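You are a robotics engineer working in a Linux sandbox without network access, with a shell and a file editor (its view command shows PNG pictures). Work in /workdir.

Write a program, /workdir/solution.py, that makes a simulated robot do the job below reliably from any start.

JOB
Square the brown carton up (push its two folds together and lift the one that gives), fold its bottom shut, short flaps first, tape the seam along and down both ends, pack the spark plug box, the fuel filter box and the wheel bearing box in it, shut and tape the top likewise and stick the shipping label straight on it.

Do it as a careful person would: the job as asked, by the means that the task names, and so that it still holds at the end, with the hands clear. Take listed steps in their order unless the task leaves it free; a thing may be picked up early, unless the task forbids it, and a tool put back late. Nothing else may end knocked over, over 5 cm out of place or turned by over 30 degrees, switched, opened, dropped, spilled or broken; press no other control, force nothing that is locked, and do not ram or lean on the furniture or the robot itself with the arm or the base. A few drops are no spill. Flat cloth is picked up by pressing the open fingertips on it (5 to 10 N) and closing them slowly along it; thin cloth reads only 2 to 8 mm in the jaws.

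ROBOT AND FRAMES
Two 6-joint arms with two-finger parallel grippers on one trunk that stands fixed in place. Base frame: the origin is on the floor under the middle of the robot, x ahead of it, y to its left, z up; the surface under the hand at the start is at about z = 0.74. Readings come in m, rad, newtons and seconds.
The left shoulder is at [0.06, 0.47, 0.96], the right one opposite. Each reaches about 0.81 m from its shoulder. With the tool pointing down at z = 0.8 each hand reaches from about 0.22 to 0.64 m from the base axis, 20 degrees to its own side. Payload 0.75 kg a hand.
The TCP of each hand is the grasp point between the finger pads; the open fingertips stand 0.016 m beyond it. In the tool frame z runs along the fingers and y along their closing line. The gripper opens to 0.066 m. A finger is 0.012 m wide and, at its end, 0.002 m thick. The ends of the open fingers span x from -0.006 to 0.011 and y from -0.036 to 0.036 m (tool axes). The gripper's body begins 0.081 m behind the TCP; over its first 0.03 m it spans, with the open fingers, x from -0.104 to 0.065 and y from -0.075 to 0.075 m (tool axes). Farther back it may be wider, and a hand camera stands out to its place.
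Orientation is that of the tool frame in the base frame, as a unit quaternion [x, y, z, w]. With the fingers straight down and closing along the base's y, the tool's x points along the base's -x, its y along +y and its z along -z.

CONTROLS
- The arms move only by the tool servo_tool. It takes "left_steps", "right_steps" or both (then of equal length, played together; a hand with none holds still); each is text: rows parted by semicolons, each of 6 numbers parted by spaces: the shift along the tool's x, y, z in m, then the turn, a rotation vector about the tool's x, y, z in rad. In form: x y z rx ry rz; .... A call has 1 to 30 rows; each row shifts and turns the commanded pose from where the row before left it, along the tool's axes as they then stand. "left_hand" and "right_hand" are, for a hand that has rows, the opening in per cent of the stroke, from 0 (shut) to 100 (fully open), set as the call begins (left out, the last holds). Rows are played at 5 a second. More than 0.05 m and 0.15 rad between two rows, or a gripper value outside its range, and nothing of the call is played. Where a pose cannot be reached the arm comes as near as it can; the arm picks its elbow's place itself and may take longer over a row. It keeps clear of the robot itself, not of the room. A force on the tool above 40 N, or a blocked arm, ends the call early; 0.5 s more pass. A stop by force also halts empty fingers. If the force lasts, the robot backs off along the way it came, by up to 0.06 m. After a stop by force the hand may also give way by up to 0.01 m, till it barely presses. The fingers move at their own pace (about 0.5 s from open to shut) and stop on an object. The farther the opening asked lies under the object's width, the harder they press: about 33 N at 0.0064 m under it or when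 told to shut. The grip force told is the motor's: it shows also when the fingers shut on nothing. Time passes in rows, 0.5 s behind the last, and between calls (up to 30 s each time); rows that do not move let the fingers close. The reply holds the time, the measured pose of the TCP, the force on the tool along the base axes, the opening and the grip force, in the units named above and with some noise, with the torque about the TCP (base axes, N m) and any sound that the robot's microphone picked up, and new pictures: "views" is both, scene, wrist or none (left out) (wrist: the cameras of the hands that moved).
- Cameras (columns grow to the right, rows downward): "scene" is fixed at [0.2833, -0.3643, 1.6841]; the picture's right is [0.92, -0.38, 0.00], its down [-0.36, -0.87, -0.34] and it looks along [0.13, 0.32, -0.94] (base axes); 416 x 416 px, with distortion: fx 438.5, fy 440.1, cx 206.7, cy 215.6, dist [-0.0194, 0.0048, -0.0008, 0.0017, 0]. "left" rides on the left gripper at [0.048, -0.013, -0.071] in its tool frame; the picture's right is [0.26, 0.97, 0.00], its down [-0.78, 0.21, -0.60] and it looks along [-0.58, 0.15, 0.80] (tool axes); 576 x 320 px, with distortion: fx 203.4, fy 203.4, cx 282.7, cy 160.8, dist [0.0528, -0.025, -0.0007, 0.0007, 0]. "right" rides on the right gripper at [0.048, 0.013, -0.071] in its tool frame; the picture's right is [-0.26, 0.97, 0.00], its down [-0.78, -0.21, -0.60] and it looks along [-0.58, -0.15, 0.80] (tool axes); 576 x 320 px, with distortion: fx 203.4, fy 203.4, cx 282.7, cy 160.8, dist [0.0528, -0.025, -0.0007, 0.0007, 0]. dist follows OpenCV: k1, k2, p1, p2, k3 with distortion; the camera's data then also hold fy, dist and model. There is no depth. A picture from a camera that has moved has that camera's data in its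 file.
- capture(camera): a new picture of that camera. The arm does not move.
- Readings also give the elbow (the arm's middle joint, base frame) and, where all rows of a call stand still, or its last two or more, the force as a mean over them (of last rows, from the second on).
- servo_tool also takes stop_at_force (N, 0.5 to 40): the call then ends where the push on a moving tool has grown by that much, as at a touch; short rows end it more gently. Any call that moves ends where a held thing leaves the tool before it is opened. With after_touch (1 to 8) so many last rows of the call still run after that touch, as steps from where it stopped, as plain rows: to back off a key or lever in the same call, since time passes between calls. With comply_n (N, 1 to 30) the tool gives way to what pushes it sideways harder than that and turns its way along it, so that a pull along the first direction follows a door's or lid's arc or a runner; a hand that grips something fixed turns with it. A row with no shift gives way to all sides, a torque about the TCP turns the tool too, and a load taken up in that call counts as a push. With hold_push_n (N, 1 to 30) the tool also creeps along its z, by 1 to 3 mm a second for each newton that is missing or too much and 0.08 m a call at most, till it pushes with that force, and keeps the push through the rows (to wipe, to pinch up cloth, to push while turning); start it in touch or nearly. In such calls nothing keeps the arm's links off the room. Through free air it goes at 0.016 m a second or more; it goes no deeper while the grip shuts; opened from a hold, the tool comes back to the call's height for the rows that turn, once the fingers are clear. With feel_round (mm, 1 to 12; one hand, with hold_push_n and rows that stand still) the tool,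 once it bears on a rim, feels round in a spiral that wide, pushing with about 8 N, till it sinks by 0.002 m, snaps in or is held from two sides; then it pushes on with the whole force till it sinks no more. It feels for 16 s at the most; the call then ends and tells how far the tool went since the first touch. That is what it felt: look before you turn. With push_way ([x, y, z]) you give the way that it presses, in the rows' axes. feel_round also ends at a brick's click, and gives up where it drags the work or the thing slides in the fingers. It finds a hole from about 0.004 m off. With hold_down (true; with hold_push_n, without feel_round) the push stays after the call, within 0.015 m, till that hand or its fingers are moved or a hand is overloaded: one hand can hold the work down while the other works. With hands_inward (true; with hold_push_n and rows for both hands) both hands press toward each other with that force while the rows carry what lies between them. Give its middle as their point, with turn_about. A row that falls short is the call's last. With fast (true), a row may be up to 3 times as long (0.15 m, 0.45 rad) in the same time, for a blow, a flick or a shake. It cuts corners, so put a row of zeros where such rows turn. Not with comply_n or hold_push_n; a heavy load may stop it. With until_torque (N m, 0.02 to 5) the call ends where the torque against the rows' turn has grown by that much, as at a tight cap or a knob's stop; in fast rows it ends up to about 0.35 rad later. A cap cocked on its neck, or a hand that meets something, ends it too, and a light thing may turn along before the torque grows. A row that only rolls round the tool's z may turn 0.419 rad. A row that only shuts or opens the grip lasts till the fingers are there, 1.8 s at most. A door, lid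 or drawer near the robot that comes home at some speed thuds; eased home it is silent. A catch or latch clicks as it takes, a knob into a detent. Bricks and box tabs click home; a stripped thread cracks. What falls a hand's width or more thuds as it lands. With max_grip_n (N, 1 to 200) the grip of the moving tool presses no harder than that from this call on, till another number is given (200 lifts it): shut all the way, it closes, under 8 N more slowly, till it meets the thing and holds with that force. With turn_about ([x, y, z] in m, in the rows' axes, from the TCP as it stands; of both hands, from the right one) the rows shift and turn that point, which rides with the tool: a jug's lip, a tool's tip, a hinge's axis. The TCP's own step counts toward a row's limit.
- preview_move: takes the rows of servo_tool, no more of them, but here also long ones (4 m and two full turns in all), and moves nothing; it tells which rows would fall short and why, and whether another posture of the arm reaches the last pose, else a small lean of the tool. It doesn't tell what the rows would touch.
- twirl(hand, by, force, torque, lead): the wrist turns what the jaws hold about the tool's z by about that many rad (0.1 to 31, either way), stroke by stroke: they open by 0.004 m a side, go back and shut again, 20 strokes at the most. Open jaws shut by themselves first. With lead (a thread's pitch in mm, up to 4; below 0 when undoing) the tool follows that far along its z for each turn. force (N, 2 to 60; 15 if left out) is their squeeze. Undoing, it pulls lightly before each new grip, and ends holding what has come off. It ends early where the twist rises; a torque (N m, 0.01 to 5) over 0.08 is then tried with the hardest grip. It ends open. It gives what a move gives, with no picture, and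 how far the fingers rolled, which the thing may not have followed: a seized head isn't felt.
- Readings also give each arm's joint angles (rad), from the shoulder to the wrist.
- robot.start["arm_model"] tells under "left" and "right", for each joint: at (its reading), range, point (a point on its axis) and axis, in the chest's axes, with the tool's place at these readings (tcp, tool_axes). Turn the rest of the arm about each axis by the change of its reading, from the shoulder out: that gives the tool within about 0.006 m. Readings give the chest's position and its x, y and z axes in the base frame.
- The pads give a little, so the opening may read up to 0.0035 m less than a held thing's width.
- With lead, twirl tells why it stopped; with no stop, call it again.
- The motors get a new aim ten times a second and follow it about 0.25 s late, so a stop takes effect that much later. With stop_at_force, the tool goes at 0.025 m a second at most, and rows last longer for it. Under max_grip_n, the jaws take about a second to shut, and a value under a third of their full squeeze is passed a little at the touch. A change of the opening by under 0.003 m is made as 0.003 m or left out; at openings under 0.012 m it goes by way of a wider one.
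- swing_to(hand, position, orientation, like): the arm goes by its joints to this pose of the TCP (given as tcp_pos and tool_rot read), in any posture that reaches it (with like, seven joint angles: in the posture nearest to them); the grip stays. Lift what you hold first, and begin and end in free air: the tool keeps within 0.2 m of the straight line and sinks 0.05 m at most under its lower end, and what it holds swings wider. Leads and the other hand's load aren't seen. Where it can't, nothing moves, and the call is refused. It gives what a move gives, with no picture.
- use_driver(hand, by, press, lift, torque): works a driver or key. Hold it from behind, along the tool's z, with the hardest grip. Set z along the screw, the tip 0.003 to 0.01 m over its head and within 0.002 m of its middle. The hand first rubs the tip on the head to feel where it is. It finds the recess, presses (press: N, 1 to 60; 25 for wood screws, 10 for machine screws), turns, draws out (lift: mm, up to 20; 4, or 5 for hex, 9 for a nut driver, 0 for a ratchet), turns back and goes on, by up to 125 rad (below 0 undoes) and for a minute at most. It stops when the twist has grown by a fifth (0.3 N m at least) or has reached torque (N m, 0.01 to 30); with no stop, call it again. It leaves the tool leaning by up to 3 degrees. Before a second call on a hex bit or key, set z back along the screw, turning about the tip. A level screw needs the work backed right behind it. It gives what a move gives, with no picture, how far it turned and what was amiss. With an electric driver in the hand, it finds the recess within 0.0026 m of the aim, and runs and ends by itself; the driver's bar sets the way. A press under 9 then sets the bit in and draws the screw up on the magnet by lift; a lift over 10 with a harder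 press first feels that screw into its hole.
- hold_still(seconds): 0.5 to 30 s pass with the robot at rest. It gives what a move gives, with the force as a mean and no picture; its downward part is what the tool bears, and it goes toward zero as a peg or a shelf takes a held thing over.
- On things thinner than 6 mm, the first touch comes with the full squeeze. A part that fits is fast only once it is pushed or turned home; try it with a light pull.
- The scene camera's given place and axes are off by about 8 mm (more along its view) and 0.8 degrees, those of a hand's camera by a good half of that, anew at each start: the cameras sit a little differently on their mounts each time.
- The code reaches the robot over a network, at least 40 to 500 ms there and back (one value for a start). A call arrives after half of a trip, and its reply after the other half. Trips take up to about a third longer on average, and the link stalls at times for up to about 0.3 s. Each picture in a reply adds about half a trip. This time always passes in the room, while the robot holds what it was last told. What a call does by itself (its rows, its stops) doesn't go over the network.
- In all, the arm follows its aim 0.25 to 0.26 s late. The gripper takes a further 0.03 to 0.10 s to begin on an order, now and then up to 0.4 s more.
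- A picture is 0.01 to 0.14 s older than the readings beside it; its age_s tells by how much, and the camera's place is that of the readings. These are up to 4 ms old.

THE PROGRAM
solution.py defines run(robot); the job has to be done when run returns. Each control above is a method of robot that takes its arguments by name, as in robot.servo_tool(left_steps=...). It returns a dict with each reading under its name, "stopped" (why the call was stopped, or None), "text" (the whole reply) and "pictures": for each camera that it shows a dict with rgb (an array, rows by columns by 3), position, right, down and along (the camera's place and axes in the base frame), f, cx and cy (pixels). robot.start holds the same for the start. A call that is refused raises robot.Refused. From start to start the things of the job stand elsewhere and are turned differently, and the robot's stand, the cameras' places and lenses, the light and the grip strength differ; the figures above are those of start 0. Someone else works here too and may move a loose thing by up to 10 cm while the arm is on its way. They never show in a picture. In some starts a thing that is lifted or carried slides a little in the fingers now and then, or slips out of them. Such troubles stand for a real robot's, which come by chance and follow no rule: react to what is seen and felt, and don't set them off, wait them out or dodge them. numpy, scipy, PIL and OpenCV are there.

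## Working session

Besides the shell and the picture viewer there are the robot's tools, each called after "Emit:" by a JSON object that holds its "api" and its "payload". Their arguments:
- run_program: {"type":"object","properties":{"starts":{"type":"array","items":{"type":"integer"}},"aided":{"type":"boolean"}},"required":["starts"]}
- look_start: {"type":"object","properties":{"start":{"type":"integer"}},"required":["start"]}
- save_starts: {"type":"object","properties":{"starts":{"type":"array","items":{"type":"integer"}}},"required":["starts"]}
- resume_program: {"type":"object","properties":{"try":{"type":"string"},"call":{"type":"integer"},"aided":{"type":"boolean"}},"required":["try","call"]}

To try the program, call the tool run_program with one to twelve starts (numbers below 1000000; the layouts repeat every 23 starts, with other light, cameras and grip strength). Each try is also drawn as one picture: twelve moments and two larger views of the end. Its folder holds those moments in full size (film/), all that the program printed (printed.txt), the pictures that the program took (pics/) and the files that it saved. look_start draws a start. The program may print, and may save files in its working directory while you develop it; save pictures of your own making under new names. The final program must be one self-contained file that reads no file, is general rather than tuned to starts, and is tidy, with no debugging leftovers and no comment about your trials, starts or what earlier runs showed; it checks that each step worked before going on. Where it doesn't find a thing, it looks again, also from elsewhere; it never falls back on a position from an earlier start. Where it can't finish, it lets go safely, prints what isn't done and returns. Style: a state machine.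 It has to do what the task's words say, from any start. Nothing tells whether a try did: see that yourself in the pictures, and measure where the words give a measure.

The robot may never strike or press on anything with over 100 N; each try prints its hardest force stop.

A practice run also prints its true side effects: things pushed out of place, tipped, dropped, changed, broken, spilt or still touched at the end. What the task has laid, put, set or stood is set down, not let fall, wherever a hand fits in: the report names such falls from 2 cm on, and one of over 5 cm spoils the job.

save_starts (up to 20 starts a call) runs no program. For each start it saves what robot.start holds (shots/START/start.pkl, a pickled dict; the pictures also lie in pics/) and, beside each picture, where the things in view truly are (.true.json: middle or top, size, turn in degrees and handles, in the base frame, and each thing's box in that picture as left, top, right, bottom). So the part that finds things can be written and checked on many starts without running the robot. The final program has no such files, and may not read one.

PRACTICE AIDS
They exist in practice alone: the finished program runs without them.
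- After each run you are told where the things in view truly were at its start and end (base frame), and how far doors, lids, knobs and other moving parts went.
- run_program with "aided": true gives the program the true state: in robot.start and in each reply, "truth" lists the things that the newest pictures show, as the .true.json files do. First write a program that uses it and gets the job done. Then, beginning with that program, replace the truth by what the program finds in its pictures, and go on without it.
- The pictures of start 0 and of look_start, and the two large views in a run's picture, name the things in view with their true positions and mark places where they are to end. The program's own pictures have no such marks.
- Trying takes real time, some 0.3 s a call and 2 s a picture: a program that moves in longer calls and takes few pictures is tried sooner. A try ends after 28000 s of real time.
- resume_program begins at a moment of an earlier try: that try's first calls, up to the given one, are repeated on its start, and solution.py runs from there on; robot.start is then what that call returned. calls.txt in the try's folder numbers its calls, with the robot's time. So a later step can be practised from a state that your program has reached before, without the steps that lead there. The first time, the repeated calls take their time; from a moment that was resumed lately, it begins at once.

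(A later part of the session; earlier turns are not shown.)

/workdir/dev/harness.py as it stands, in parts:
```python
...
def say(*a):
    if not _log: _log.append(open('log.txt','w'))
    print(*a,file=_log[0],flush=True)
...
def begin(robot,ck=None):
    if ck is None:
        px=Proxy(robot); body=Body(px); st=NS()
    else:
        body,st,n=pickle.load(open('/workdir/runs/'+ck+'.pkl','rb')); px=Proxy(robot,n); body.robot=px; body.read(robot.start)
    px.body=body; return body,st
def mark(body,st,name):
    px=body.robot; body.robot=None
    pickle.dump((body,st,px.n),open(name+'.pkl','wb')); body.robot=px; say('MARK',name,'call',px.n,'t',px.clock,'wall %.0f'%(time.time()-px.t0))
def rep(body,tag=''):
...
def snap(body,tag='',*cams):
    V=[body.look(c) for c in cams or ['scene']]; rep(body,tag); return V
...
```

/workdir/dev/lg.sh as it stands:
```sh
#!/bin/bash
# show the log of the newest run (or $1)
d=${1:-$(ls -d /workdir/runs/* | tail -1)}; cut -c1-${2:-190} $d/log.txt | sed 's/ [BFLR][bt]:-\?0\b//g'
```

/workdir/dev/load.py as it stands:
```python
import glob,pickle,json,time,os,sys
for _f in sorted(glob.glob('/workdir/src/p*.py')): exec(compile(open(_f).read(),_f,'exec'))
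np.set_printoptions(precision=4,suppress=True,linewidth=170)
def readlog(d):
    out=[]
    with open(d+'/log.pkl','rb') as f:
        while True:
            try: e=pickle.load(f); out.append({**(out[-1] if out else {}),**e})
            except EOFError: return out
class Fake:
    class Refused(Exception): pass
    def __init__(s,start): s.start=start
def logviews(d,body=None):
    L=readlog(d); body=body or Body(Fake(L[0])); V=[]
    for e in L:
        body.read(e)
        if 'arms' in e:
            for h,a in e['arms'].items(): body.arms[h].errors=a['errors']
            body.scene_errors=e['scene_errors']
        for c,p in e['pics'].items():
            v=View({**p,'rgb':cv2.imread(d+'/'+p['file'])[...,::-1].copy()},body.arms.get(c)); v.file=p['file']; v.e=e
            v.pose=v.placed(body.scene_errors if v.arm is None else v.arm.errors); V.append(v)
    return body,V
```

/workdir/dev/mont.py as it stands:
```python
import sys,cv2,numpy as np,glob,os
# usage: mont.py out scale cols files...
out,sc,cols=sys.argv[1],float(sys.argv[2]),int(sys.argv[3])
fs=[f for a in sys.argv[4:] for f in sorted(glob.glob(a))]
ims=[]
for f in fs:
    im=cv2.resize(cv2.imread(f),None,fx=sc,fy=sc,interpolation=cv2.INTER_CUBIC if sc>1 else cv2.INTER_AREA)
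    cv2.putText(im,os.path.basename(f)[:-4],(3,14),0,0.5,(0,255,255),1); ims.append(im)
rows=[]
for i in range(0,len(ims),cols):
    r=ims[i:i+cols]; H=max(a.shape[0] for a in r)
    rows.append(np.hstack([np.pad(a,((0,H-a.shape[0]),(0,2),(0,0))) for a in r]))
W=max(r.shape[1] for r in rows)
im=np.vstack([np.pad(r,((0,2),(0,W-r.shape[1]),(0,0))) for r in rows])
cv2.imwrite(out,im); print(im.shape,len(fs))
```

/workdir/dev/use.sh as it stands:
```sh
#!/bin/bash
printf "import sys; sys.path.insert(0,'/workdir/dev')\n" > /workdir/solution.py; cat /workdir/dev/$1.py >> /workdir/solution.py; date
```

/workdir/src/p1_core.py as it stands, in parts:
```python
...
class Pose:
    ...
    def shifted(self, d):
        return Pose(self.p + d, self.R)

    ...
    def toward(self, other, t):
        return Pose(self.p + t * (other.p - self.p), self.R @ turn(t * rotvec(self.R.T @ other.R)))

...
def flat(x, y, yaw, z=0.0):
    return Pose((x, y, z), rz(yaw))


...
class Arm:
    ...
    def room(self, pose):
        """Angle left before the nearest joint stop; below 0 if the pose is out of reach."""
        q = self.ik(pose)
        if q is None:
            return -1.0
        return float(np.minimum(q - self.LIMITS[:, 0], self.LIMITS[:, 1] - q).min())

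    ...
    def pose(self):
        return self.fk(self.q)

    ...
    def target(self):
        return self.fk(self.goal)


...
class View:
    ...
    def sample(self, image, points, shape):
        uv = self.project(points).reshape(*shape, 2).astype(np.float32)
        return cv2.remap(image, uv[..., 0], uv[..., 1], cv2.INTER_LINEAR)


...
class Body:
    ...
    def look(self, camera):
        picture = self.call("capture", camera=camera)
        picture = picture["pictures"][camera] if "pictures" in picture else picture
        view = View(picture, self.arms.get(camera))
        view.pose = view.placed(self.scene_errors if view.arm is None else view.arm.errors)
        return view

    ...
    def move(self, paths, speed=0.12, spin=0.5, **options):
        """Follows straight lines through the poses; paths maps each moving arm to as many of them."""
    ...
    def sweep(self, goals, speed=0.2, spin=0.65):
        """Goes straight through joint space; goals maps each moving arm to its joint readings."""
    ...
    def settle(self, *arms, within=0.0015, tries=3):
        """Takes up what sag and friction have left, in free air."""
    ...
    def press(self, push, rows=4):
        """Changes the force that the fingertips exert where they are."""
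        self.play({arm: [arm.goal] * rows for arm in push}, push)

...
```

```bash
cd /workdir && dev/lg.sh; python3 dev/mont.py v/a.png 1 4 'runs/016_start20/p00[89][3-9]*scene.png' 'runs/016_start20/p009[0-2]*scene.png'
```

```text
83 a 90 22 l e[-1, -1, 0] F[-1, 4, -7] w66 r e[-2, 2, 2] F[0, -3, -5] w66 |  Bw:89 Lw:91 Rw:91 C[0.466, 0.038, 0.784] y-90 t22
84 a 115 35 l e[-2, -1, 0] F[0, 2, -6] w66 r e[-2, 2, -1] F[14, 9, 0] w66 |  Bw:65 Lw:115 Rw:115 C[0.465, 0.008, 0.806] y-90 t36
85 a 130 41 l e[-1, -1, 0] F[-10, 8, 2] w66 r e[-2, 2, 1] F[9, 5, -1] w66 |  Bw:50 Lw:130 Rw:130 C[0.464, -0.008, 0.815] y-90 t42
86 a 140 45 l e[2, 5, -1] F[-11, 14, 3] w66 r e[2, -5, -2] F[12, 3, -1] w66 |  Bw:45 Lw:135 Rw:135 C[0.468, -0.019, 0.82] y-90 t46
87  l e[2, 5, -1] F[-11, 14, 3] w66 r e[2, -5, -2] F[12, 3, -1] w66 |  Bw:45 Lw:135 Rw:135 C[0.468, -0.019, 0.82] y-90 t46
MARK a140 call 87 t 123.7 wall 12
88 a 125 27 l e[-1, 0, 1] F[3, 1, 3] w66 r e[0, 2, 4] F[-8, -8, 2] w66 |  Bw:55 Lw:125 Rw:125 C[0.464, -0.008, 0.793] y-91 t28
89 a 112 12 l e[0, 1, -1] F[-2, 2, 4] w66 r e[0, 1, 5] F[-10, -9, 1] w66 |  Bw:69 Lw:111 Rw:111 C[0.465, -0.004, 0.765] y-91 t12
90 a 102 0 l e[0, 0, 1] F[-8, 4, 6] w66 r e[0, 2, 6] F[-12, -10, 0] w66 |  Bw:77 Lw:103 Rw:103 C[0.465, -0.003, 0.748] y-91 t3
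91  l e[0, 0, 1] F[-8, 4, 6] w66 r e[0, 2, 6] F[-12, -10, 0] w66 |  Bw:77 Lw:103 Rw:103 C[0.465, -0.003, 0.748] y-91 t3
MARK a102 call 91 t 129.9 wall 21
92 a 92 0 l e[0, 0, 1] F[-9, 4, 5] w66 r e[-1, 1, 3] F[13, 11, 2] w66 |  Bw:87 Lw:93 Rw:93 C[0.465, -0.003, 0.748] y-91 t3
94 off l e[-1, -1, 1] F[8, -5, -9] w66 r e[-1, 1, 0] F[12, 9, -1] w66 |  Bw:100 Lw:80 Rw:80 C[0.465, -0.003, 0.742] y-91 t0
97 later l e[-1, 1, 2] F[7, -2, -5] w66 r e[1, -1, 4] F[3, 2, -4] w66 |  Bw:100 Lw:80 Rw:80 C[0.465, -0.003, 0.742] y-91 t0
MARK sq call 97 t 142.0 wall 32
(418, 1672, 3) 4
```

```bash
cd /workdir
cat > dev/e6.py <<'E'
from harness import *
def palm(K,side,lean,t,out=0.0,cam=-1):
    """K: frame at the contact middle, y along the long axis. lean: angle of w about y from K.z."""
    n=side*Y; w=ry(lean)@Z
    Rt=aim(-(n*math.cos(t)+w*math.sin(t)),cam*w)
    corner=vec(-0.002 if cam*t<0 else 0.010,0,TIP)
    return K@Pose(n*(0.1135+out)+w*cam*(corner[0]-0.004)-Rt@corner,Rt)
@guarded
def run(robot):
    b,st=begin(robot,'016_start20/sq'); L,R=b.left,b.right
    K=flat(0.465,-0.016,-1*DEG,TABLE+0.078); t=28*DEG; l0=-55*DEG; u=K.R[:,1]
    P={a:palm(K,a.side,l0,t,0.03) for a in (L,R)}
    b.sweep({a:a.ik(P[a].shifted(0.13*Z)) for a in P})
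    b.move(P); b.settle(L,R); snap(b,'beside')
    b.move({a:palm(K,a.side,l0,t,0.0) for a in P},speed=0.03); rep(b,'touch')
    b.press({a:-a.side*7*u for a in P}); snap(b,'squeezed'); mark(b,st,'held')
    K1=flat(0.44,0.0,0,TABLE+0.128)
    def at(s):
        k=K.toward(K1,s); a=s*90*DEG
        k.p[2]=TABLE+0.078*math.cos(a)+0.128*math.sin(a)+0.015
        return k@Pose(R=ry(a))
    b.move({a:[palm(at(s),a.side,l0,t) for s in np.linspace(0,0.5,6)] for a in P},speed=0.06,spin=0.4); snap(b,'half')
    b.move({a:[palm(at(s),a.side,l0,t) for s in np.linspace(0.6,1,5)] for a in P},speed=0.06,spin=0.4); snap(b,'turned')
    b.move({a:a.target.shifted(-0.018*Z) for a in P},speed=0.02); snap(b,'down')
    b.press({a:0*Z for a in P})
    b.move({a:a.target.shifted(0.03*a.side*Y) for a in P},speed=0.03); snap(b,'off')
    b.move({a:a.target.shifted(0.03*a.side*Y+0.12*Z) for a in P})
    b.sweep({a:REST for a in P}); snap(b,'rest'); mark(b,st,'up')
    G=flat(0.479,0.34,0,0.775)
    for eye,tgt,xd in (((0.40,0.33,0.95),(0.48,0.33,0.775),X),((0.55,0.32,0.93),(0.58,0.32,0.775),X),((0.57,0.20,0.88),(0.60,0.30,0.775),X),((0.55,0.46,0.88),(0.60,0.32,0.775),X),((0.42,0.20,0.88),(0.44,0.32,0.775),X),((0.42,0.46,0.88),(0.44,0.32,0.775),X),((0.68,0.33,0.90),(0.61,0.31,0.775),X)):
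        best=[]; seat=b.look('left').seat if not hasattr(st,'seat') else st.seat; st.seat=seat
        for roll in np.arange(0,360,15)*DEG:
            cam=Pose(eye,aim(vec(*tgt)-vec(*eye),vec(1,0.01,0))@rz(roll)@rx(-0.3)); T=cam@seat.inv()
            low=min((T@vec(*p))[2] for p in ((0,0.036,0.016),(0,-0.036,0.016),(-0.11,0,-0.09),(0,0.075,-0.08),(0,-0.075,-0.08)))
            if low>0.815 and L.room(T)>0.1: best.append((abs(L.ik(T)-L.goal).max(),roll,T))
        if not best: say('none',eye); continue
        T=min(best,key=lambda x:x[0])[2]
        b.move({L:L.target.shifted(0.04*Z)}); b.sweep({L:L.ik(T.shifted(0.04*Z))}); b.move({L:T}); b.look('left')
E
dev/use.sh e6
```

```text
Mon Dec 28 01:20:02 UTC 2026
```

Emit:
{"api": "resume_program", "payload": {"try": "016_start20", "call": 97, "aided": true}}

```text
start 20: the program ran to its end; ended at 162 s after 10 calls; force stops 0; side effects: pk carton right is still touched; pk carton left is still touched; picture: runs/017_start20/film.png
truly, at the start (base frame, m): brown carton middle [0.465, 0.105, 0.742], turned -90.0 degrees; spark plug box middle [0.355, -0.325, 0.759], turned -90.0 degrees; brown carton inside top [0.42, 0.105, 0.818], turned -90.0 degrees; fuel filter box middle [0.43, -0.35, 0.763], turned -90.0 degrees; wheel bearing box middle [0.435, -0.24, 0.758], turned -90.0 degrees; shipping label middle [0.56, -0.315, 0.821], turned -90.0 degrees; spares board middle [0.48, -0.295, 0.743], turned -90.0 degrees; label feeder middle [0.586, -0.315, 0.783], turned -90.0 degrees; brown carton left bottom flap middle [0.38, 0.14, 0.748], turned to 0.0 degrees (shut 90.0, open 0.0); brown carton front bottom flap middle [0.376, 0.105, 0.742], turned to 0.0 degrees (shut 90.0,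 open 0.0); brown carton left wall middle [0.465, 0.14, 0.748], turned to 2.0 degrees (shut 90.0, open 0.0); brown carton back bottom flap middle [0.376, -0.045, 0.751], turned to 0.0 degrees (shut 90.0, open 0.0); brown carton back wall middle [0.465, -0.045, 0.751], turned to 178.0 degrees (shut 90.0, open 0.0); brown carton right bottom flap middle [0.38, -0.08, 0.744], turned to -0.0 degrees (shut 90.0, open 0.0); brown carton left top flap middle [0.55, 0.14, 0.748], turned to 0.0 degrees (shut 90.0, open 0.0); brown carton front top flap middle [0.554, 0.105, 0.742], turned to 0.0 degrees (shut 90.0, open 0.0)
truly, at the end (base frame, m): brown carton middle [0.465, -0.017, 0.742], turned -90.0 degrees; spark plug box middle [0.355, -0.325, 0.759], turned -90.0 degrees; shipping label middle [0.56, -0.315, 0.821], turned -90.0 degrees; brown carton left wall middle [0.466, 0.094, 0.819], turned to 89.0 degrees (shut 90.0, open 0.0); brown carton right wall middle [0.464, -0.13, 0.819], turned to 89.0 degrees (shut 90.0, open 0.0); brown carton left bottom flap middle [0.381, 0.095, 0.819], turned to 0.0 degrees (shut 90.0, open 0.0); brown carton right bottom flap middle [0.38, -0.129, 0.818], turned to -0.0 degrees (shut 90.0, open 0.0); brown carton right top flap middle [0.549, -0.13, 0.818], turned to -0.0 degrees (shut 90.0, open 0.0); brown carton left top flap middle [0.551, 0.093, 0.819], turned to 0.0 degrees (shut 90.0, open 0.0); brown carton back wall middle [0.465, -0.019, 0.895], turned to 91.0 degrees (shut 90.0, open 0.0); brown carton back bottom flap middle [0.376, -0.018, 0.895], turned to 0.0 degrees (shut 90.0, open 0.0); spares board middle [0.48, -0.295, 0.743], turned -90.0 degrees; brown carton front bottom flap middle [0.376, -0.016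, 0.742], turned to 0.0 degrees (shut 90.0, open 0.0); brown carton back top flap middle [0.554, -0.02, 0.895], turned to 0.0 degrees (shut 90.0, open 0.0); brown carton front top flap middle [0.554, -0.017, 0.742], turned to 0.0 degrees (shut 90.0, open 0.0); label feeder middle [0.586, -0.315, 0.783], turned -90.0 degrees
truly, parts that move: brown carton left bottom flap turns from 90 (shut) to 0 (open) degrees: 0 at the start, 0 to 0 on the way, 0 at the end; brown carton front bottom flap turns from 90 (shut) to 0 (open) degrees: 0 at the start, 0 to 0.1 on the way, 0 at the end; brown carton left wall turns from 90 (shut) to 0 (open) degrees: 2 at the start, 2 to 135 on the way, 89 at the end; brown carton back bottom flap turns from 90 (shut) to 0 (open) degrees: 0 at the start, 0 to 0 on the way, 0 at the end; brown carton back wall turns from 90 (shut) to 0 (open) degrees: 178 at the start, 45 to 178 on the way, 91 at the end; brown carton right bottom flap turns from 90 (shut) to 0 (open) degrees: -0 at the start, -0 to -0 on the way, -0 at the end; brown carton left top flap turns from 90 (shut) to 0 (open) degrees: 0 at the start, 0 to 0 on the way, 0 at the end; brown carton front top flap turns from 90 (shut) to 0 (open) degrees: 0 at the start, 0 to 0.1 on the way, 0 at the end
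```

```bash
cd /workdir && dev/lg.sh; python3 dev/mont.py v/a.png 1 4 'runs/017_start20/p0*scene.png'
```

```text
104 beside l e[0, -1, -1] F[-5, 2, 5] w66 r e[-1, 0, 1] F[4, 2, -7] w66 |  Bw:100 Lw:80 Rw:80 C[0.465, -0.003, 0.742] y-91 t0
105 touch l e[2, 3, -2] F[-7, 8, 6] w66 r e[4, -2, 0] F[-6, -6, 4] w66 |  Bw:98 Lw:82 Rw:82 C[0.467, -0.008, 0.742] y-91 t0
107 squeezed l e[0, -1, -2] F[-4, 10, 5] w66 r e[2, 1, 1] F[-5, -9, 4] w66 |  Bw:91 Lw:89 Rw:89 C[0.465, -0.017, 0.742] y-90 t0
MARK held call 107 t 161.6 wall 15
Traceback (most recent call last):
  File "/workdir/dev/harness.py", line 48, in run
    try: f(robot)
         ~^^^^^^^
  File "solution.py", line 23, in run
    b.move({a:[palm(at(s),a.side,l0,t) for s in np.linspace(0,0.5,6)] for a in P},speed=0.06,spin=0.4); snap(b,'half')
    ~~~~~~^^^^^^^^^^^^^^^^^^^^^^^^^^^^^^^^^^^^^^^^^^^^^^^^^^^^^^^^^^^^^^^^^^^^^^^^^^^^^^^^^^^^^^^^^^^^
  File "/workdir/src/p1_core.py", line 364, in move
    raise Trouble(f"the {arm.name} arm cannot follow a path near {pose.p.round(3)}")
load.Trouble: the left arm cannot follow a path near [0.455 0.116 0.878]

(418, 1254, 3) 3
```

View /workdir/v/a.png

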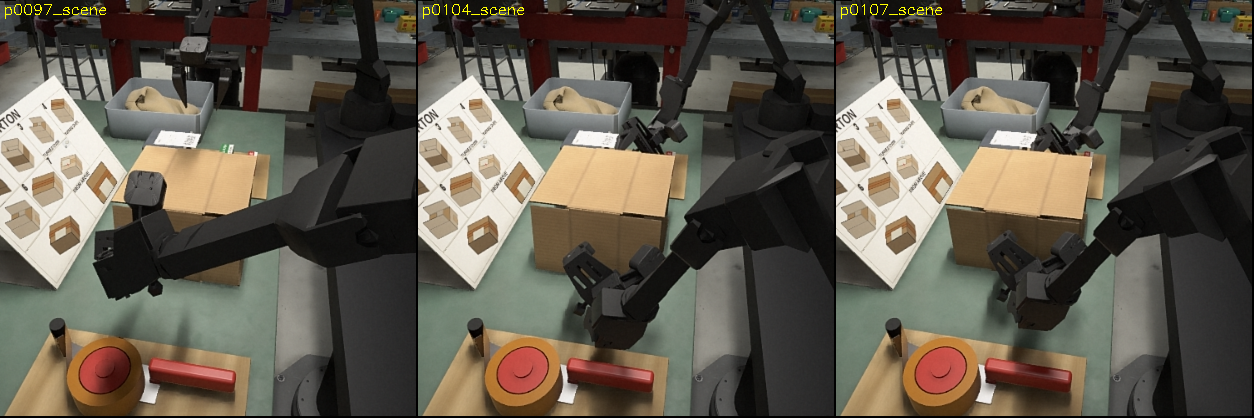

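```bash
cd /workdir && cat > /tmp/k.py <<'E'
import sys; sys.path.insert(0,'/workdir/dev')
from load import *
L=Arm('left')
def palm(K,side,lean,t,out=0.0,cam=-1):
    n=side*Y; w=ry(lean)@Z
    Rt=aim(-(n*math.cos(t)+w*math.sin(t)),cam*w)
    corner=vec(-0.002 if cam*t<0 else 0.010,0,TIP)
    return K@Pose(n*(0.1135+out)+w*cam*(corner[0]-0.004)-Rt@corner,Rt)
for cam in (-1,1):
  for t in (28,0,-28):
    for lean in (-180,-135,-90,-45,0,45,90,135):
        q=L.ik(palm(flat(0.45,0,0,0.87),1,lean*DEG,t*DEG,cam=cam)); print(cam,t,lean,None if q is None else (q/DEG).round())
    
  break
E
python3 /tmp/k.py
```

```text
-1 28 -180 [ 23.  64.  91. 122. 106.  24.]
-1 28 -135 [ 28.  55. 111. 141.  98.  58.]
-1 28 -90 [ 30.  39. 123. 147.  75. 100.]
-1 28 -45 [ 28.  28. 119. 123.  49. 160.]
-1 28 0 [  23.   32.  102.   83.   55. -126.]
-1 28 45 [ 20.  45.  82.  74.  79. -78.]
-1 28 90 [ 18.  60.  69.  84.  97. -39.]
-1 28 135 [ 20.  67.  73. 102. 105.  -6.]
-1 0 -180 [ 20.  47. 102. 107.  80.  30.]
-1 0 -135 [ 20.  46. 103. 107.  80.  74.]
-1 0 -90 [ 20.  46. 103. 107.  80. 119.]
-1 0 -45 [ 20.  45. 103. 107.  80. 165.]
-1 0 0 [  20.   45.  103.  107.   80. -150.]
-1 0 45 [  20.   46.  102.  107.   80. -104.]
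-1 0 90 [ 20.  46. 101. 107.  80. -59.]
-1 0 135 [ 20.  47. 101. 107.  80. -15.]
-1 -28 -180 [ 22.  32. 103.  84.  55.  52.]
-1 -28 -135 [ 19.  45.  84.  74.  79. 101.]
-1 -28 -90 [ 18.  59.  72.  84.  97. 139.]
-1 -28 -45 [ 19.  65.  76. 102. 106. 173.]
-1 -28 0 [  22.   63.   92.  122.  106. -156.]
-1 -28 45 [  27.   54.  110.  140.   98. -121.]
-1 -28 90 [ 29.  39. 122. 145.  74. -79.]
-1 -28 135 [ 27.  29. 119. 123.  49. -20.]
```

```bash
cd /workdir && sed -i 's/l0=-55\*DEG/l0=-18*DEG/; s/palm(at(s),a.side,l0,t)/palm(at(s),a.side,l0,t-s*13*DEG)/g' dev/e6.py && dev/use.sh e6
```

```text
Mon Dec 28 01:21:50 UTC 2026
```

Emit:
{"api": "resume_program", "payload": {"try": "016_start20", "call": 97, "aided": true}}

```text
start 20: the program ran to its end; ended at 211 s after 46 calls; force stops 0; side effects: none; picture: runs/018_start20/film.png
truly, at the start (base frame, m): brown carton middle [0.465, 0.105, 0.742], turned -90.0 degrees; spark plug box middle [0.355, -0.325, 0.759], turned -90.0 degrees; brown carton inside top [0.42, 0.105, 0.818], turned -90.0 degrees; fuel filter box middle [0.43, -0.35, 0.763], turned -90.0 degrees; wheel bearing box middle [0.435, -0.24, 0.758], turned -90.0 degrees; shipping label middle [0.56, -0.315, 0.821], turned -90.0 degrees; spares board middle [0.48, -0.295, 0.743], turned -90.0 degrees; label feeder middle [0.586, -0.315, 0.783], turned -90.0 degrees; brown carton left bottom flap middle [0.38, 0.14, 0.748], turned to 0.0 degrees (shut 90.0, open 0.0); brown carton front bottom flap middle [0.376, 0.105, 0.742], turned to 0.0 degrees (shut 90.0, open 0.0); brown carton left wall middle [0.465, 0.14, 0.748], turned to 2.0 degrees (shut 90.0, open 0.0); brown carton back bottom flap middle [0.376, -0.045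, 0.751], turned to 0.0 degrees (shut 90.0, open 0.0); brown carton back wall middle [0.465, -0.045, 0.751], turned to 178.0 degrees (shut 90.0, open 0.0); brown carton right bottom flap middle [0.38, -0.08, 0.744], turned to -0.0 degrees (shut 90.0, open 0.0); brown carton left top flap middle [0.55, 0.14, 0.748], turned to 0.0 degrees (shut 90.0, open 0.0); brown carton front top flap middle [0.554, 0.105, 0.742], turned to 0.0 degrees (shut 90.0, open 0.0)
truly, at the end (base frame, m): brown carton middle [0.436, 0.096, 0.742], turned -88.0 degrees; spark plug box middle [0.355, -0.325, 0.759], turned -90.0 degrees; brown carton inside top [0.391, 0.094, 0.818], turned -88.0 degrees; fuel filter box middle [0.43, -0.35, 0.763], turned -90.0 degrees; wheel bearing box middle [0.435, -0.24, 0.758], turned -90.0 degrees; shipping label middle [0.56, -0.315, 0.821], turned -90.0 degrees; red tape gun middle [0.479, 0.34, 0.775], turned 0.0 degrees; tape gun board middle [0.48, 0.34, 0.743], turned -90.0 degrees; brown carton left wall middle [0.433, 0.16, 0.803], turned to 51.0 degrees (shut 90.0, open 0.0); brown carton left top flap middle [0.518, 0.164, 0.803], turned to 0.0 degrees (shut 90.0, open 0.0); brown carton left bottom flap middle [0.348, 0.157, 0.803], turned to 0.0 degrees (shut 90.0, open 0.0); brown carton front top flap middle [0.525, 0.1, 0.742], turned to 0.0 degrees (shut 90.0, open 0.0); brown carton front bottom flap middle [0.347, 0.093, 0.742], turned to 0.0 degrees (shut 90.0, open 0.0); brown carton back wall middle [0.439, 0.002, 0.862], turned to 129.0 degrees (shut 90.0, open 0.0); brown carton back top flap middle [0.528, 0.005, 0.862], turned to 0.0 degrees (shut 90.0, open 0.0); brown carton back bottom flap middle [0.351, -0.001, 0.862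], turned to 0.0 degrees (shut 90.0, open 0.0)
truly, parts that move: brown carton left bottom flap turns from 90 (shut) to 0 (open) degrees: 0 at the start, 0 to 0 on the way, 0 at the end; brown carton front bottom flap turns from 90 (shut) to 0 (open) degrees: 0 at the start, 0 to 0 on the way, 0 at the end; brown carton left wall turns from 90 (shut) to 0 (open) degrees: 2 at the start, 2 to 79.8 on the way, 51 at the end; brown carton back bottom flap turns from 90 (shut) to 0 (open) degrees: 0 at the start, 0 to 0 on the way, 0 at the end; brown carton back wall turns from 90 (shut) to 0 (open) degrees: 178 at the start, 100.2 to 178 on the way, 129 at the end; brown carton right bottom flap turns from 90 (shut) to 0 (open) degrees: -0 at the start, -0 to -0 on the way, -0 at the end; brown carton left top flap turns from 90 (shut) to 0 (open) degrees: 0 at the start, 0 to 0 on the way, 0 at the end; brown carton front top flap turns from 90 (shut) to 0 (open) degrees: 0 at the start, 0 to 0 on the way, 0 at the end
```

```bash
cd /workdir && dev/lg.sh; python3 dev/mont.py v/a.png 1 4 'runs/018_start20/p0*scene.png'
```

```text
103 beside l e[0, -2, 1] F[-6, 3, 4] w66 r e[-1, -1, 0] F[9, 2, -6] w66 |  Bw:100 Lw:80 Rw:80 C[0.465, -0.003, 0.742] y-91 t0
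104 touch l e[0, 0, 0] F[-8, 5, 5] w66 r e[0, -1, -1] F[-8, -4, 4] w66 |  Bw:101 Lw:79 Rw:79 C[0.465, -0.003, 0.742] y-91 t0
106 squeezed l e[-4, -7, 1] F[-7, 6, 4] w66 r e[-3, 5, -1] F[-6, -5, 3] w66 |  Bw:112 Lw:68 Rw:68 C[0.47, -0.001, 0.756] y-87 t7
MARK held call 106 t 153.8 wall 11
108 half l e[-5, -6, 1] F[-11, 4, 2] w66 r e[-4, 5, 0] F[-10, -4, 2] w66 |  Bw:113 Lw:67 Rw:67 C[0.465, 0.032, 0.752] y-88 t5
110 turned l e[-4, -6, 5] F[2, 0, 4] w66 r e[-2, 3, 0] F[-7, -4, 4] w66 |  Bw:130 Lw:50 Rw:50 C[0.434, 0.081, 0.745] y-88 t2
112 down l e[-4, -7, 7] F[-9, 4, 6] w66 r e[-2, 4, 0] F[-10, -6, 4] w66 |  Bw:138 Lw:42 Rw:42 C[0.434, 0.096, 0.744] y-88 t1
115 off l e[0, -1, 1] F[11, -4, -7] w66 r e[0, 0, 1] F[9, 4, -7] w66 |  Bw:129 Lw:51 Rw:51 C[0.436, 0.096, 0.742] y-88 t0
118 rest l e[2, -1, 1] F[7, 0, 6] w66 r e[2, 1, -1] F[7, 0, 4] w66 |  C[0.436, 0.096, 0.742] y-88 t0
MARK up call 118 t 172.4 wall 33
none (0.68, 0.33, 0.9)
(836, 1672, 3) 8
```

View /workdir/v/a.png

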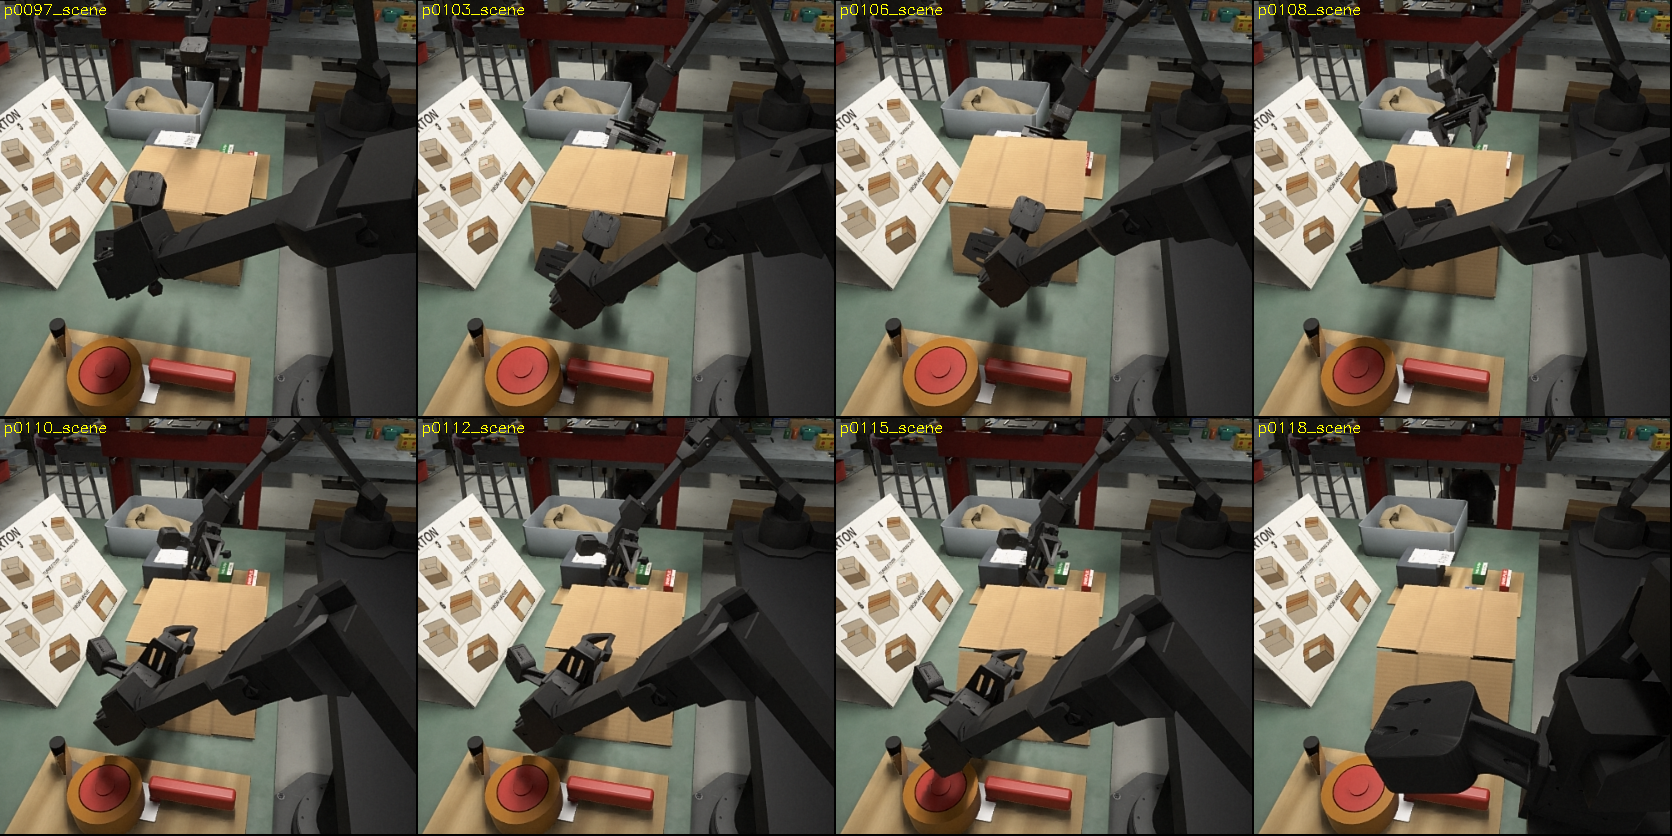

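```bash
cd /workdir && ls runs/018_start20/*left.png; python3 dev/mont.py v/a.png 1.5 2 'runs/018_start20/p01[2-9]*left.png'
```

```text
runs/018_start20/p0119_left.png
runs/018_start20/p0123_left.png
runs/018_start20/p0127_left.png
runs/018_start20/p0131_left.png
runs/018_start20/p0135_left.png
runs/018_start20/p0139_left.png
runs/018_start20/p0143_left.png
(1446, 1732, 3) 6
```

View /workdir/v/a.png

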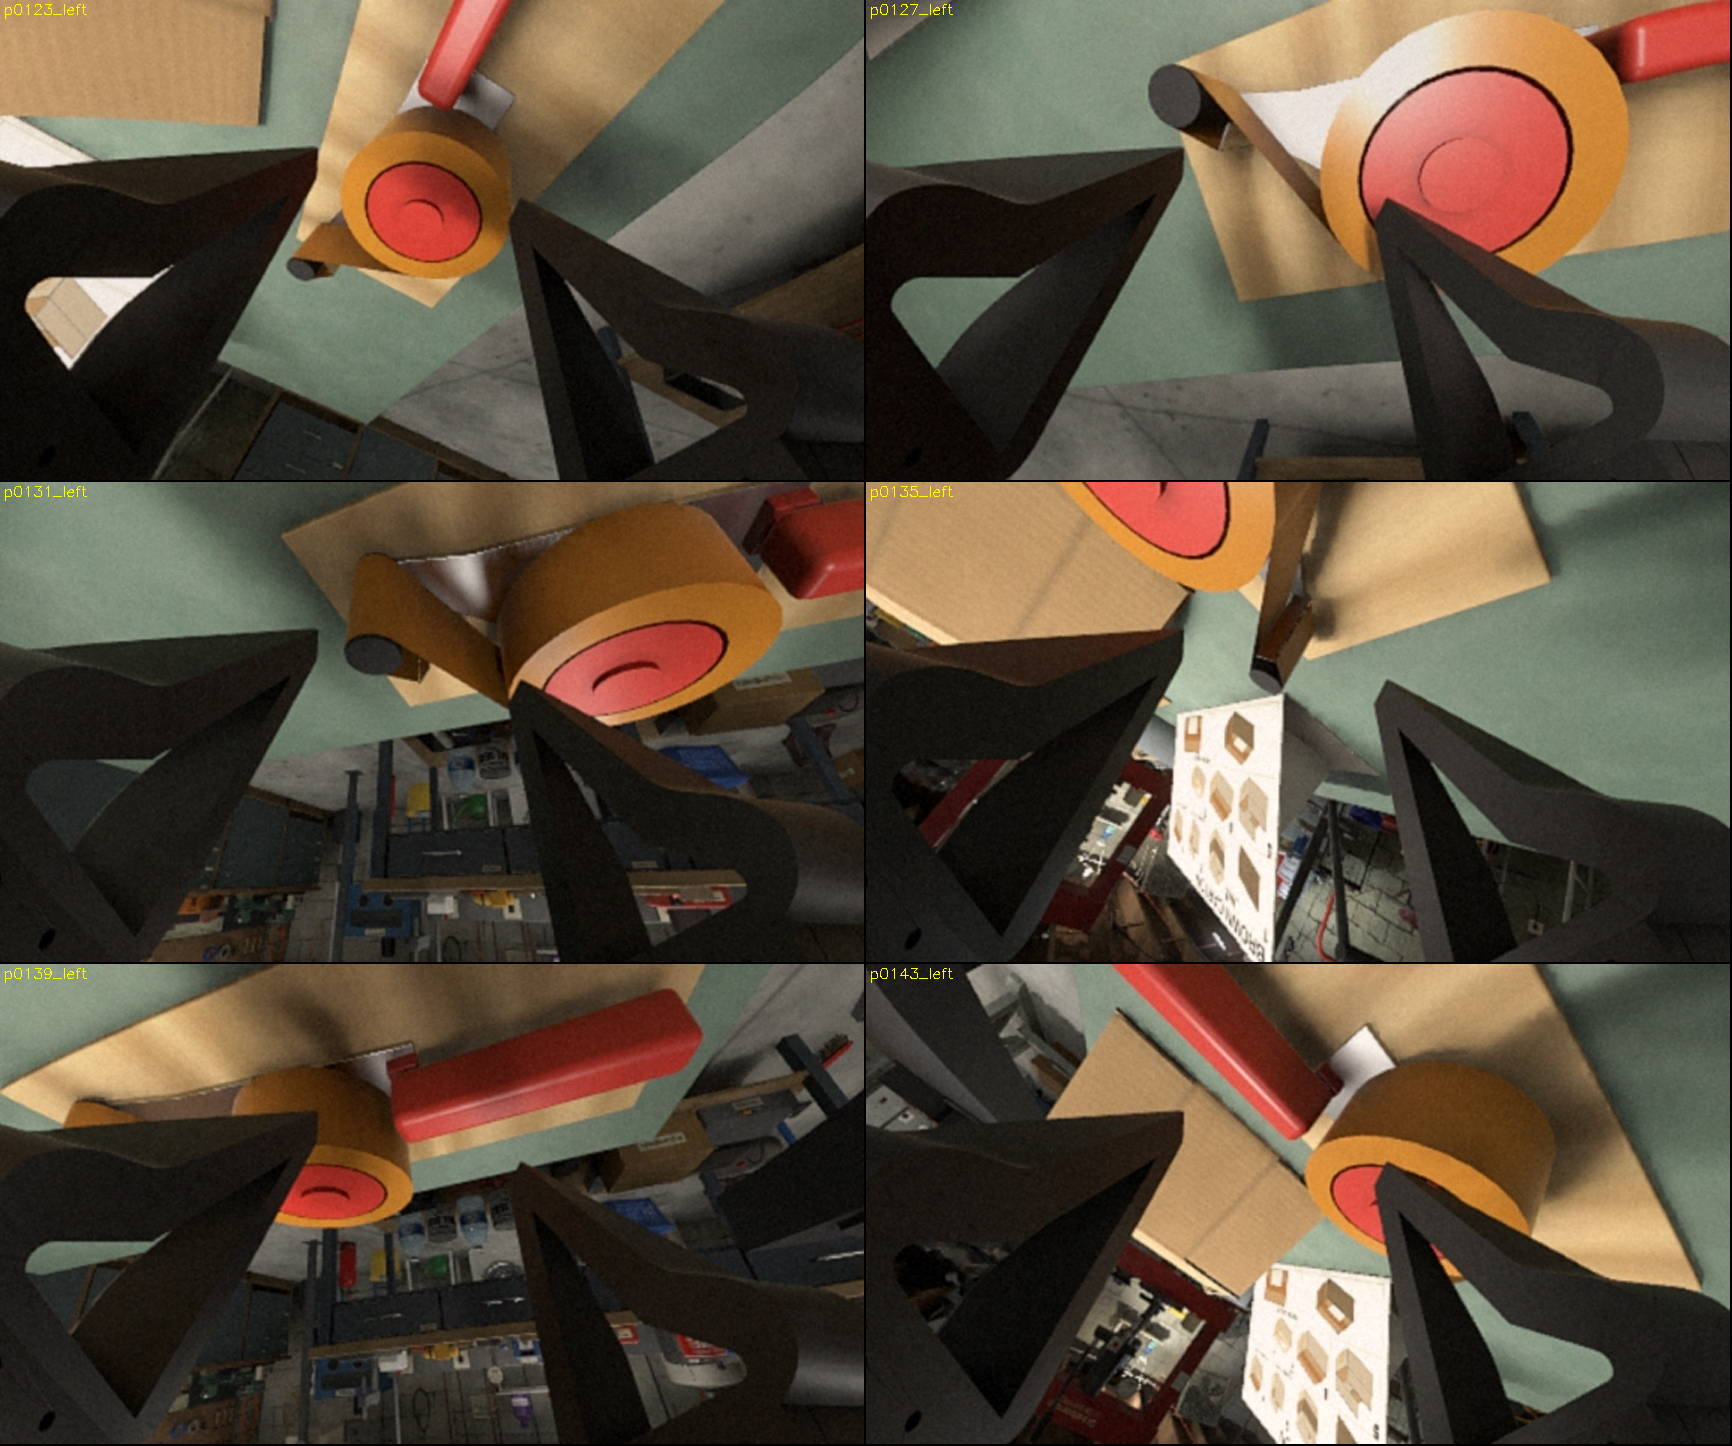

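```bash
cd /workdir && cat > dev/ortho.py <<'E'
from load import *
def ortho(v,z,low,high,step,grid=0.02,label=''):
    """image: columns = -y, rows = -x (as seen from above by the robot)"""
    xs=np.arange(high[0],low[0],-step); ys=np.arange(high[1],low[1],-step)
    x,y=np.meshgrid(xs,ys,indexing='ij'); im=v.sample(v.rgb,np.stack([x,y,0*x+z],-1),x.shape)[...,::-1].copy(); g=im.copy()
    for gx in np.arange(math.ceil(low[0]/grid),high[0]/grid)*grid:
        r=int(round((high[0]-gx)/step)); cv2.line(g,(0,r),(im.shape[1],r),(255,255,255),1); cv2.putText(im,'%.2f'%gx,(0,r-2),0,0.35,(0,255,255)); cv2.putText(g,'%.2f'%gx,(0,r-2),0,0.35,(0,255,255))
    for gy in np.arange(math.ceil(low[1]/grid),high[1]/grid)*grid:
        c=int(round((high[1]-gy)/step)); cv2.line(g,(c,0),(c,im.shape[0]),(255,255,255),1)
        for i in (im,g): cv2.putText(i,'%.2f'%gy,(c+1,im.shape[0]-3),0,0.3,(0,255,255))
    im=cv2.addWeighted(im,0.7,g,0.3,0); cv2.putText(im,label or '%s %.3f'%(getattr(v,'file',''),z),(30,12),0,0.4,(0,255,0)); return im
E
cat > /tmp/o.py <<'E'
import sys; sys.path.insert(0,'/workdir/dev')
from ortho import *
b,V=logviews('runs/018_start20'); V={v.file[1:5]:v for v in V if v.arm}
print({k:v.pose.p for k,v in V.items()})
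ims=[ortho(V[k],z,(0.31,0.26),(0.66,0.42),0.0004) for k,z in (('0123',0.801),('0127',0.801),('0119',0.791),('0139',0.791),('0131',0.801))]
cv2.imwrite('v/a.png',np.hstack(ims))
E
python3 /tmp/o.py
```

```text
{'0119': array([0.2177, 0.5128, 1.1255]), '0123': array([0.3993, 0.3318, 0.9543]), '0127': array([0.5482, 0.3226, 0.934 ]), '0131': array([0.5673, 0.2001, 0.8855]), '0135': array([0.5519, 0.4628, 0.8848]), '0139': array([0.4174, 0.2   , 0.886 ]), '0143': array([0.4218, 0.4625, 0.8843])}
```

View /workdir/v/a.png

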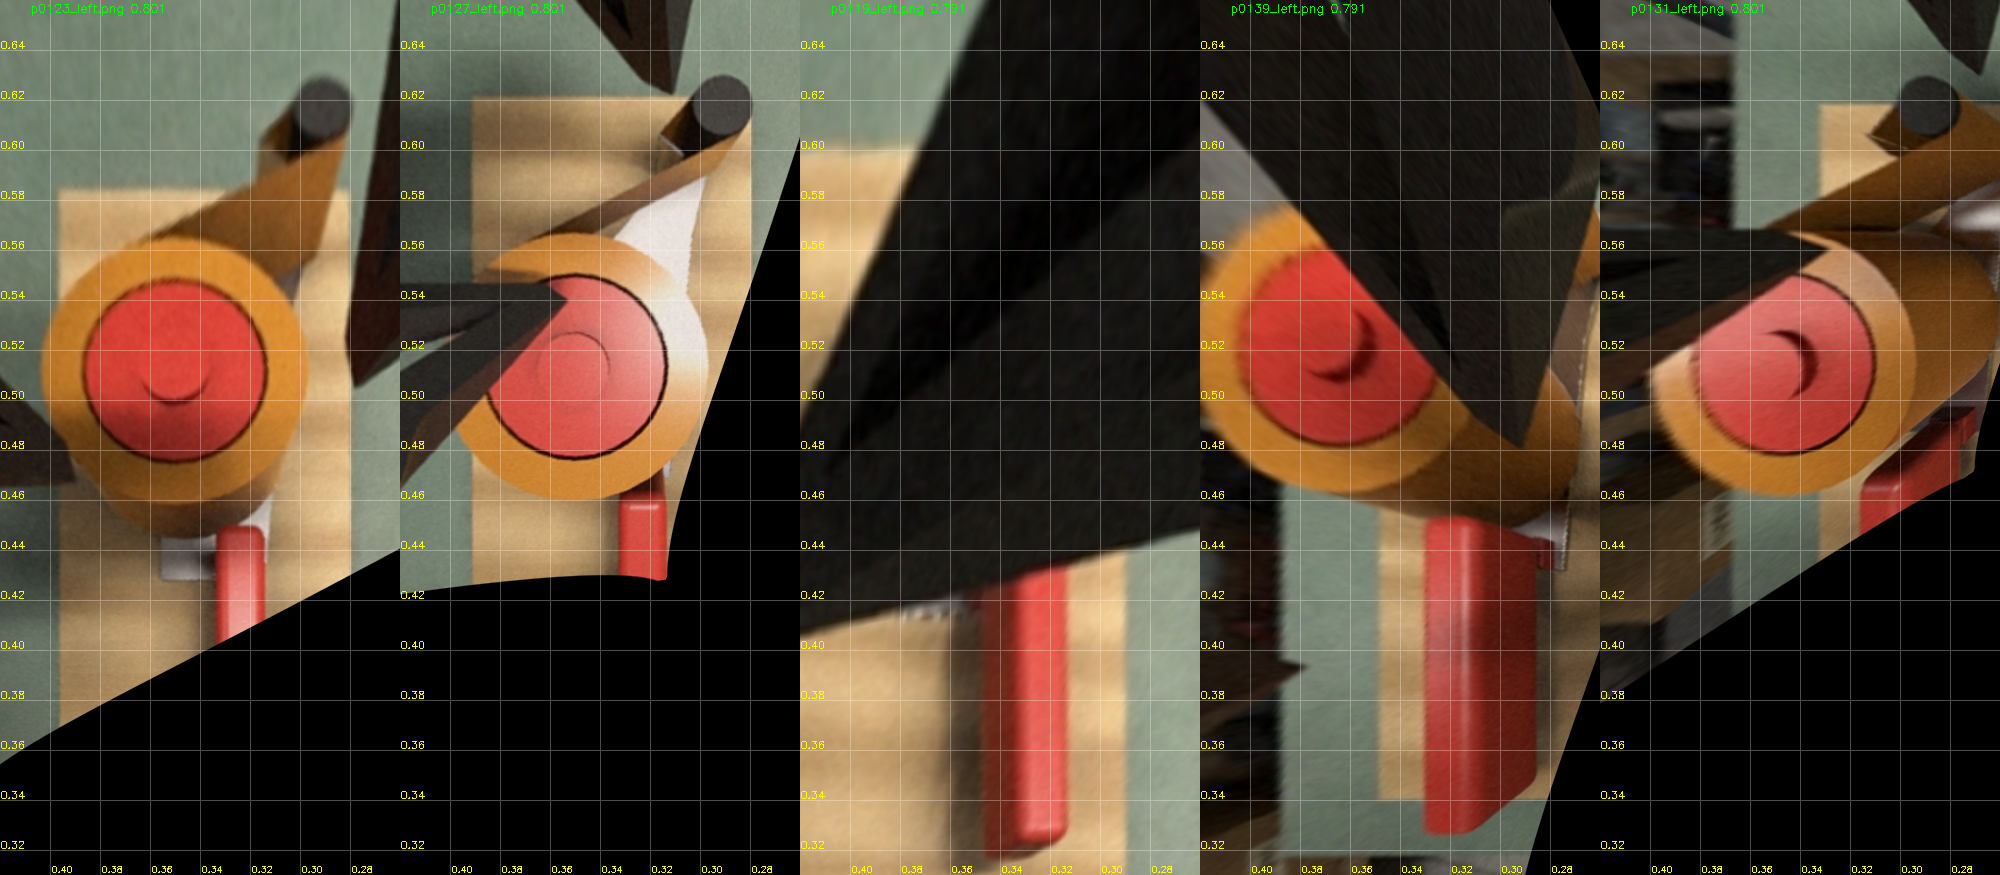

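```bash
cd /workdir
cat > dev/e6.py <<'E'
from harness import *
def palm(K,side,lean,t,out=0.0,cam=-1,half=0.1135):
    n=side*Y; w=ry(lean)@Z
    Rt=aim(-(n*math.cos(t)+w*math.sin(t)),cam*w)
    corner=vec(-0.002 if cam*t<0 else 0.010,0,TIP)
    return K@Pose(n*(half+out)+w*cam*(corner[0]-0.004)-Rt@corner,Rt)
@guarded
def run(robot):
    b,st=begin(robot,'016_start20/sq'); L,R=b.left,b.right
    K=flat(0.465,-0.016,-1*DEG,TABLE+0.078); t=20*DEG; l0=60*DEG; u=K.R[:,1]; off=Pose((0,0,0.02))
    P={a:palm(K@off,a.side,l0,t,0.03) for a in (L,R)}
    b.sweep({a:a.ik(P[a].shifted(0.13*Z)) for a in P})
    b.move(P); b.settle(L,R); rep(b,'beside')
    b.move({a:palm(K@off,a.side,l0,t,0.0) for a in P},speed=0.03); rep(b,'touch')
    b.press({a:-a.side*7*u for a in P}); snap(b,'squeezed'); mark(b,st,'held')
    K1=flat(0.43,0.0,0,TABLE+0.126)
    def at(s):
        k=K.toward(K1,s); a=s*90*DEG
        k.p[2]=TABLE+0.078*math.cos(a)+0.126*math.sin(a)+0.015
        return k@Pose(R=ry(a))@off
    b.move({a:[palm(at(s),a.side,l0,t-s*40*DEG) for s in np.linspace(0,0.5,6)] for a in P},speed=0.06,spin=0.4); snap(b,'half')
    b.move({a:[palm(at(s),a.side,l0,t-s*40*DEG) for s in np.linspace(0.6,1,5)] for a in P},speed=0.06,spin=0.4); snap(b,'turned')
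    b.move({a:a.target.shifted(-0.018*Z) for a in P},speed=0.02); rep(b,'down')
    b.press({a:0*Z for a in P})
    b.move({a:a.target.shifted(0.03*a.side*Y) for a in P},speed=0.03); snap(b,'off')
    b.move({a:a.target.shifted(0.03*a.side*Y+0.17*Z) for a in P}); mark(b,st,'up')
    K=K1
    def flap(side,a,r=0.055):
        a*=DEG; tilt=np.interp(a/DEG,[0,90,135],[45,20,10])*DEG
        Rt=aim(vec(0,-side*math.sin(tilt),-math.cos(tilt)),-side*Y)
        p=vec(0,side*0.11,0.0475)+r*vec(0,-side*math.sin(a),math.cos(a))+0.0035*vec(0,side*math.cos(a),math.sin(a))
        return K@Pose(p-Rt@vec(0.010 if a<tilt else 0.004,0,TIP),Rt)
    P={a:flap(a.side,-15) for a in (L,R)}
    b.sweep({a:a.ik(P[a].shifted(0.06*Z)) for a in P}); 
    b.move({a:flap(a.side,-15) for a in P},left_hand=50,right_hand=50)
    last=-15
    for ang in (30,60,90):
        b.move({a:[flap(a.side,x,np.interp(x,[45,90],[0.055,0.04])) for x in np.linspace(last,ang,4)[1:]] for a in P},speed=0.05); last=ang; snap(b,'flap %d'%ang)
    mark(b,st,'f90')
    b.move({a:a.target.shifted(0.09*Z+0.03*a.side*Y) for a in P},speed=0.05); snap(b,'released')
E
dev/use.sh e6
```

```text
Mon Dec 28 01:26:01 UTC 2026
```

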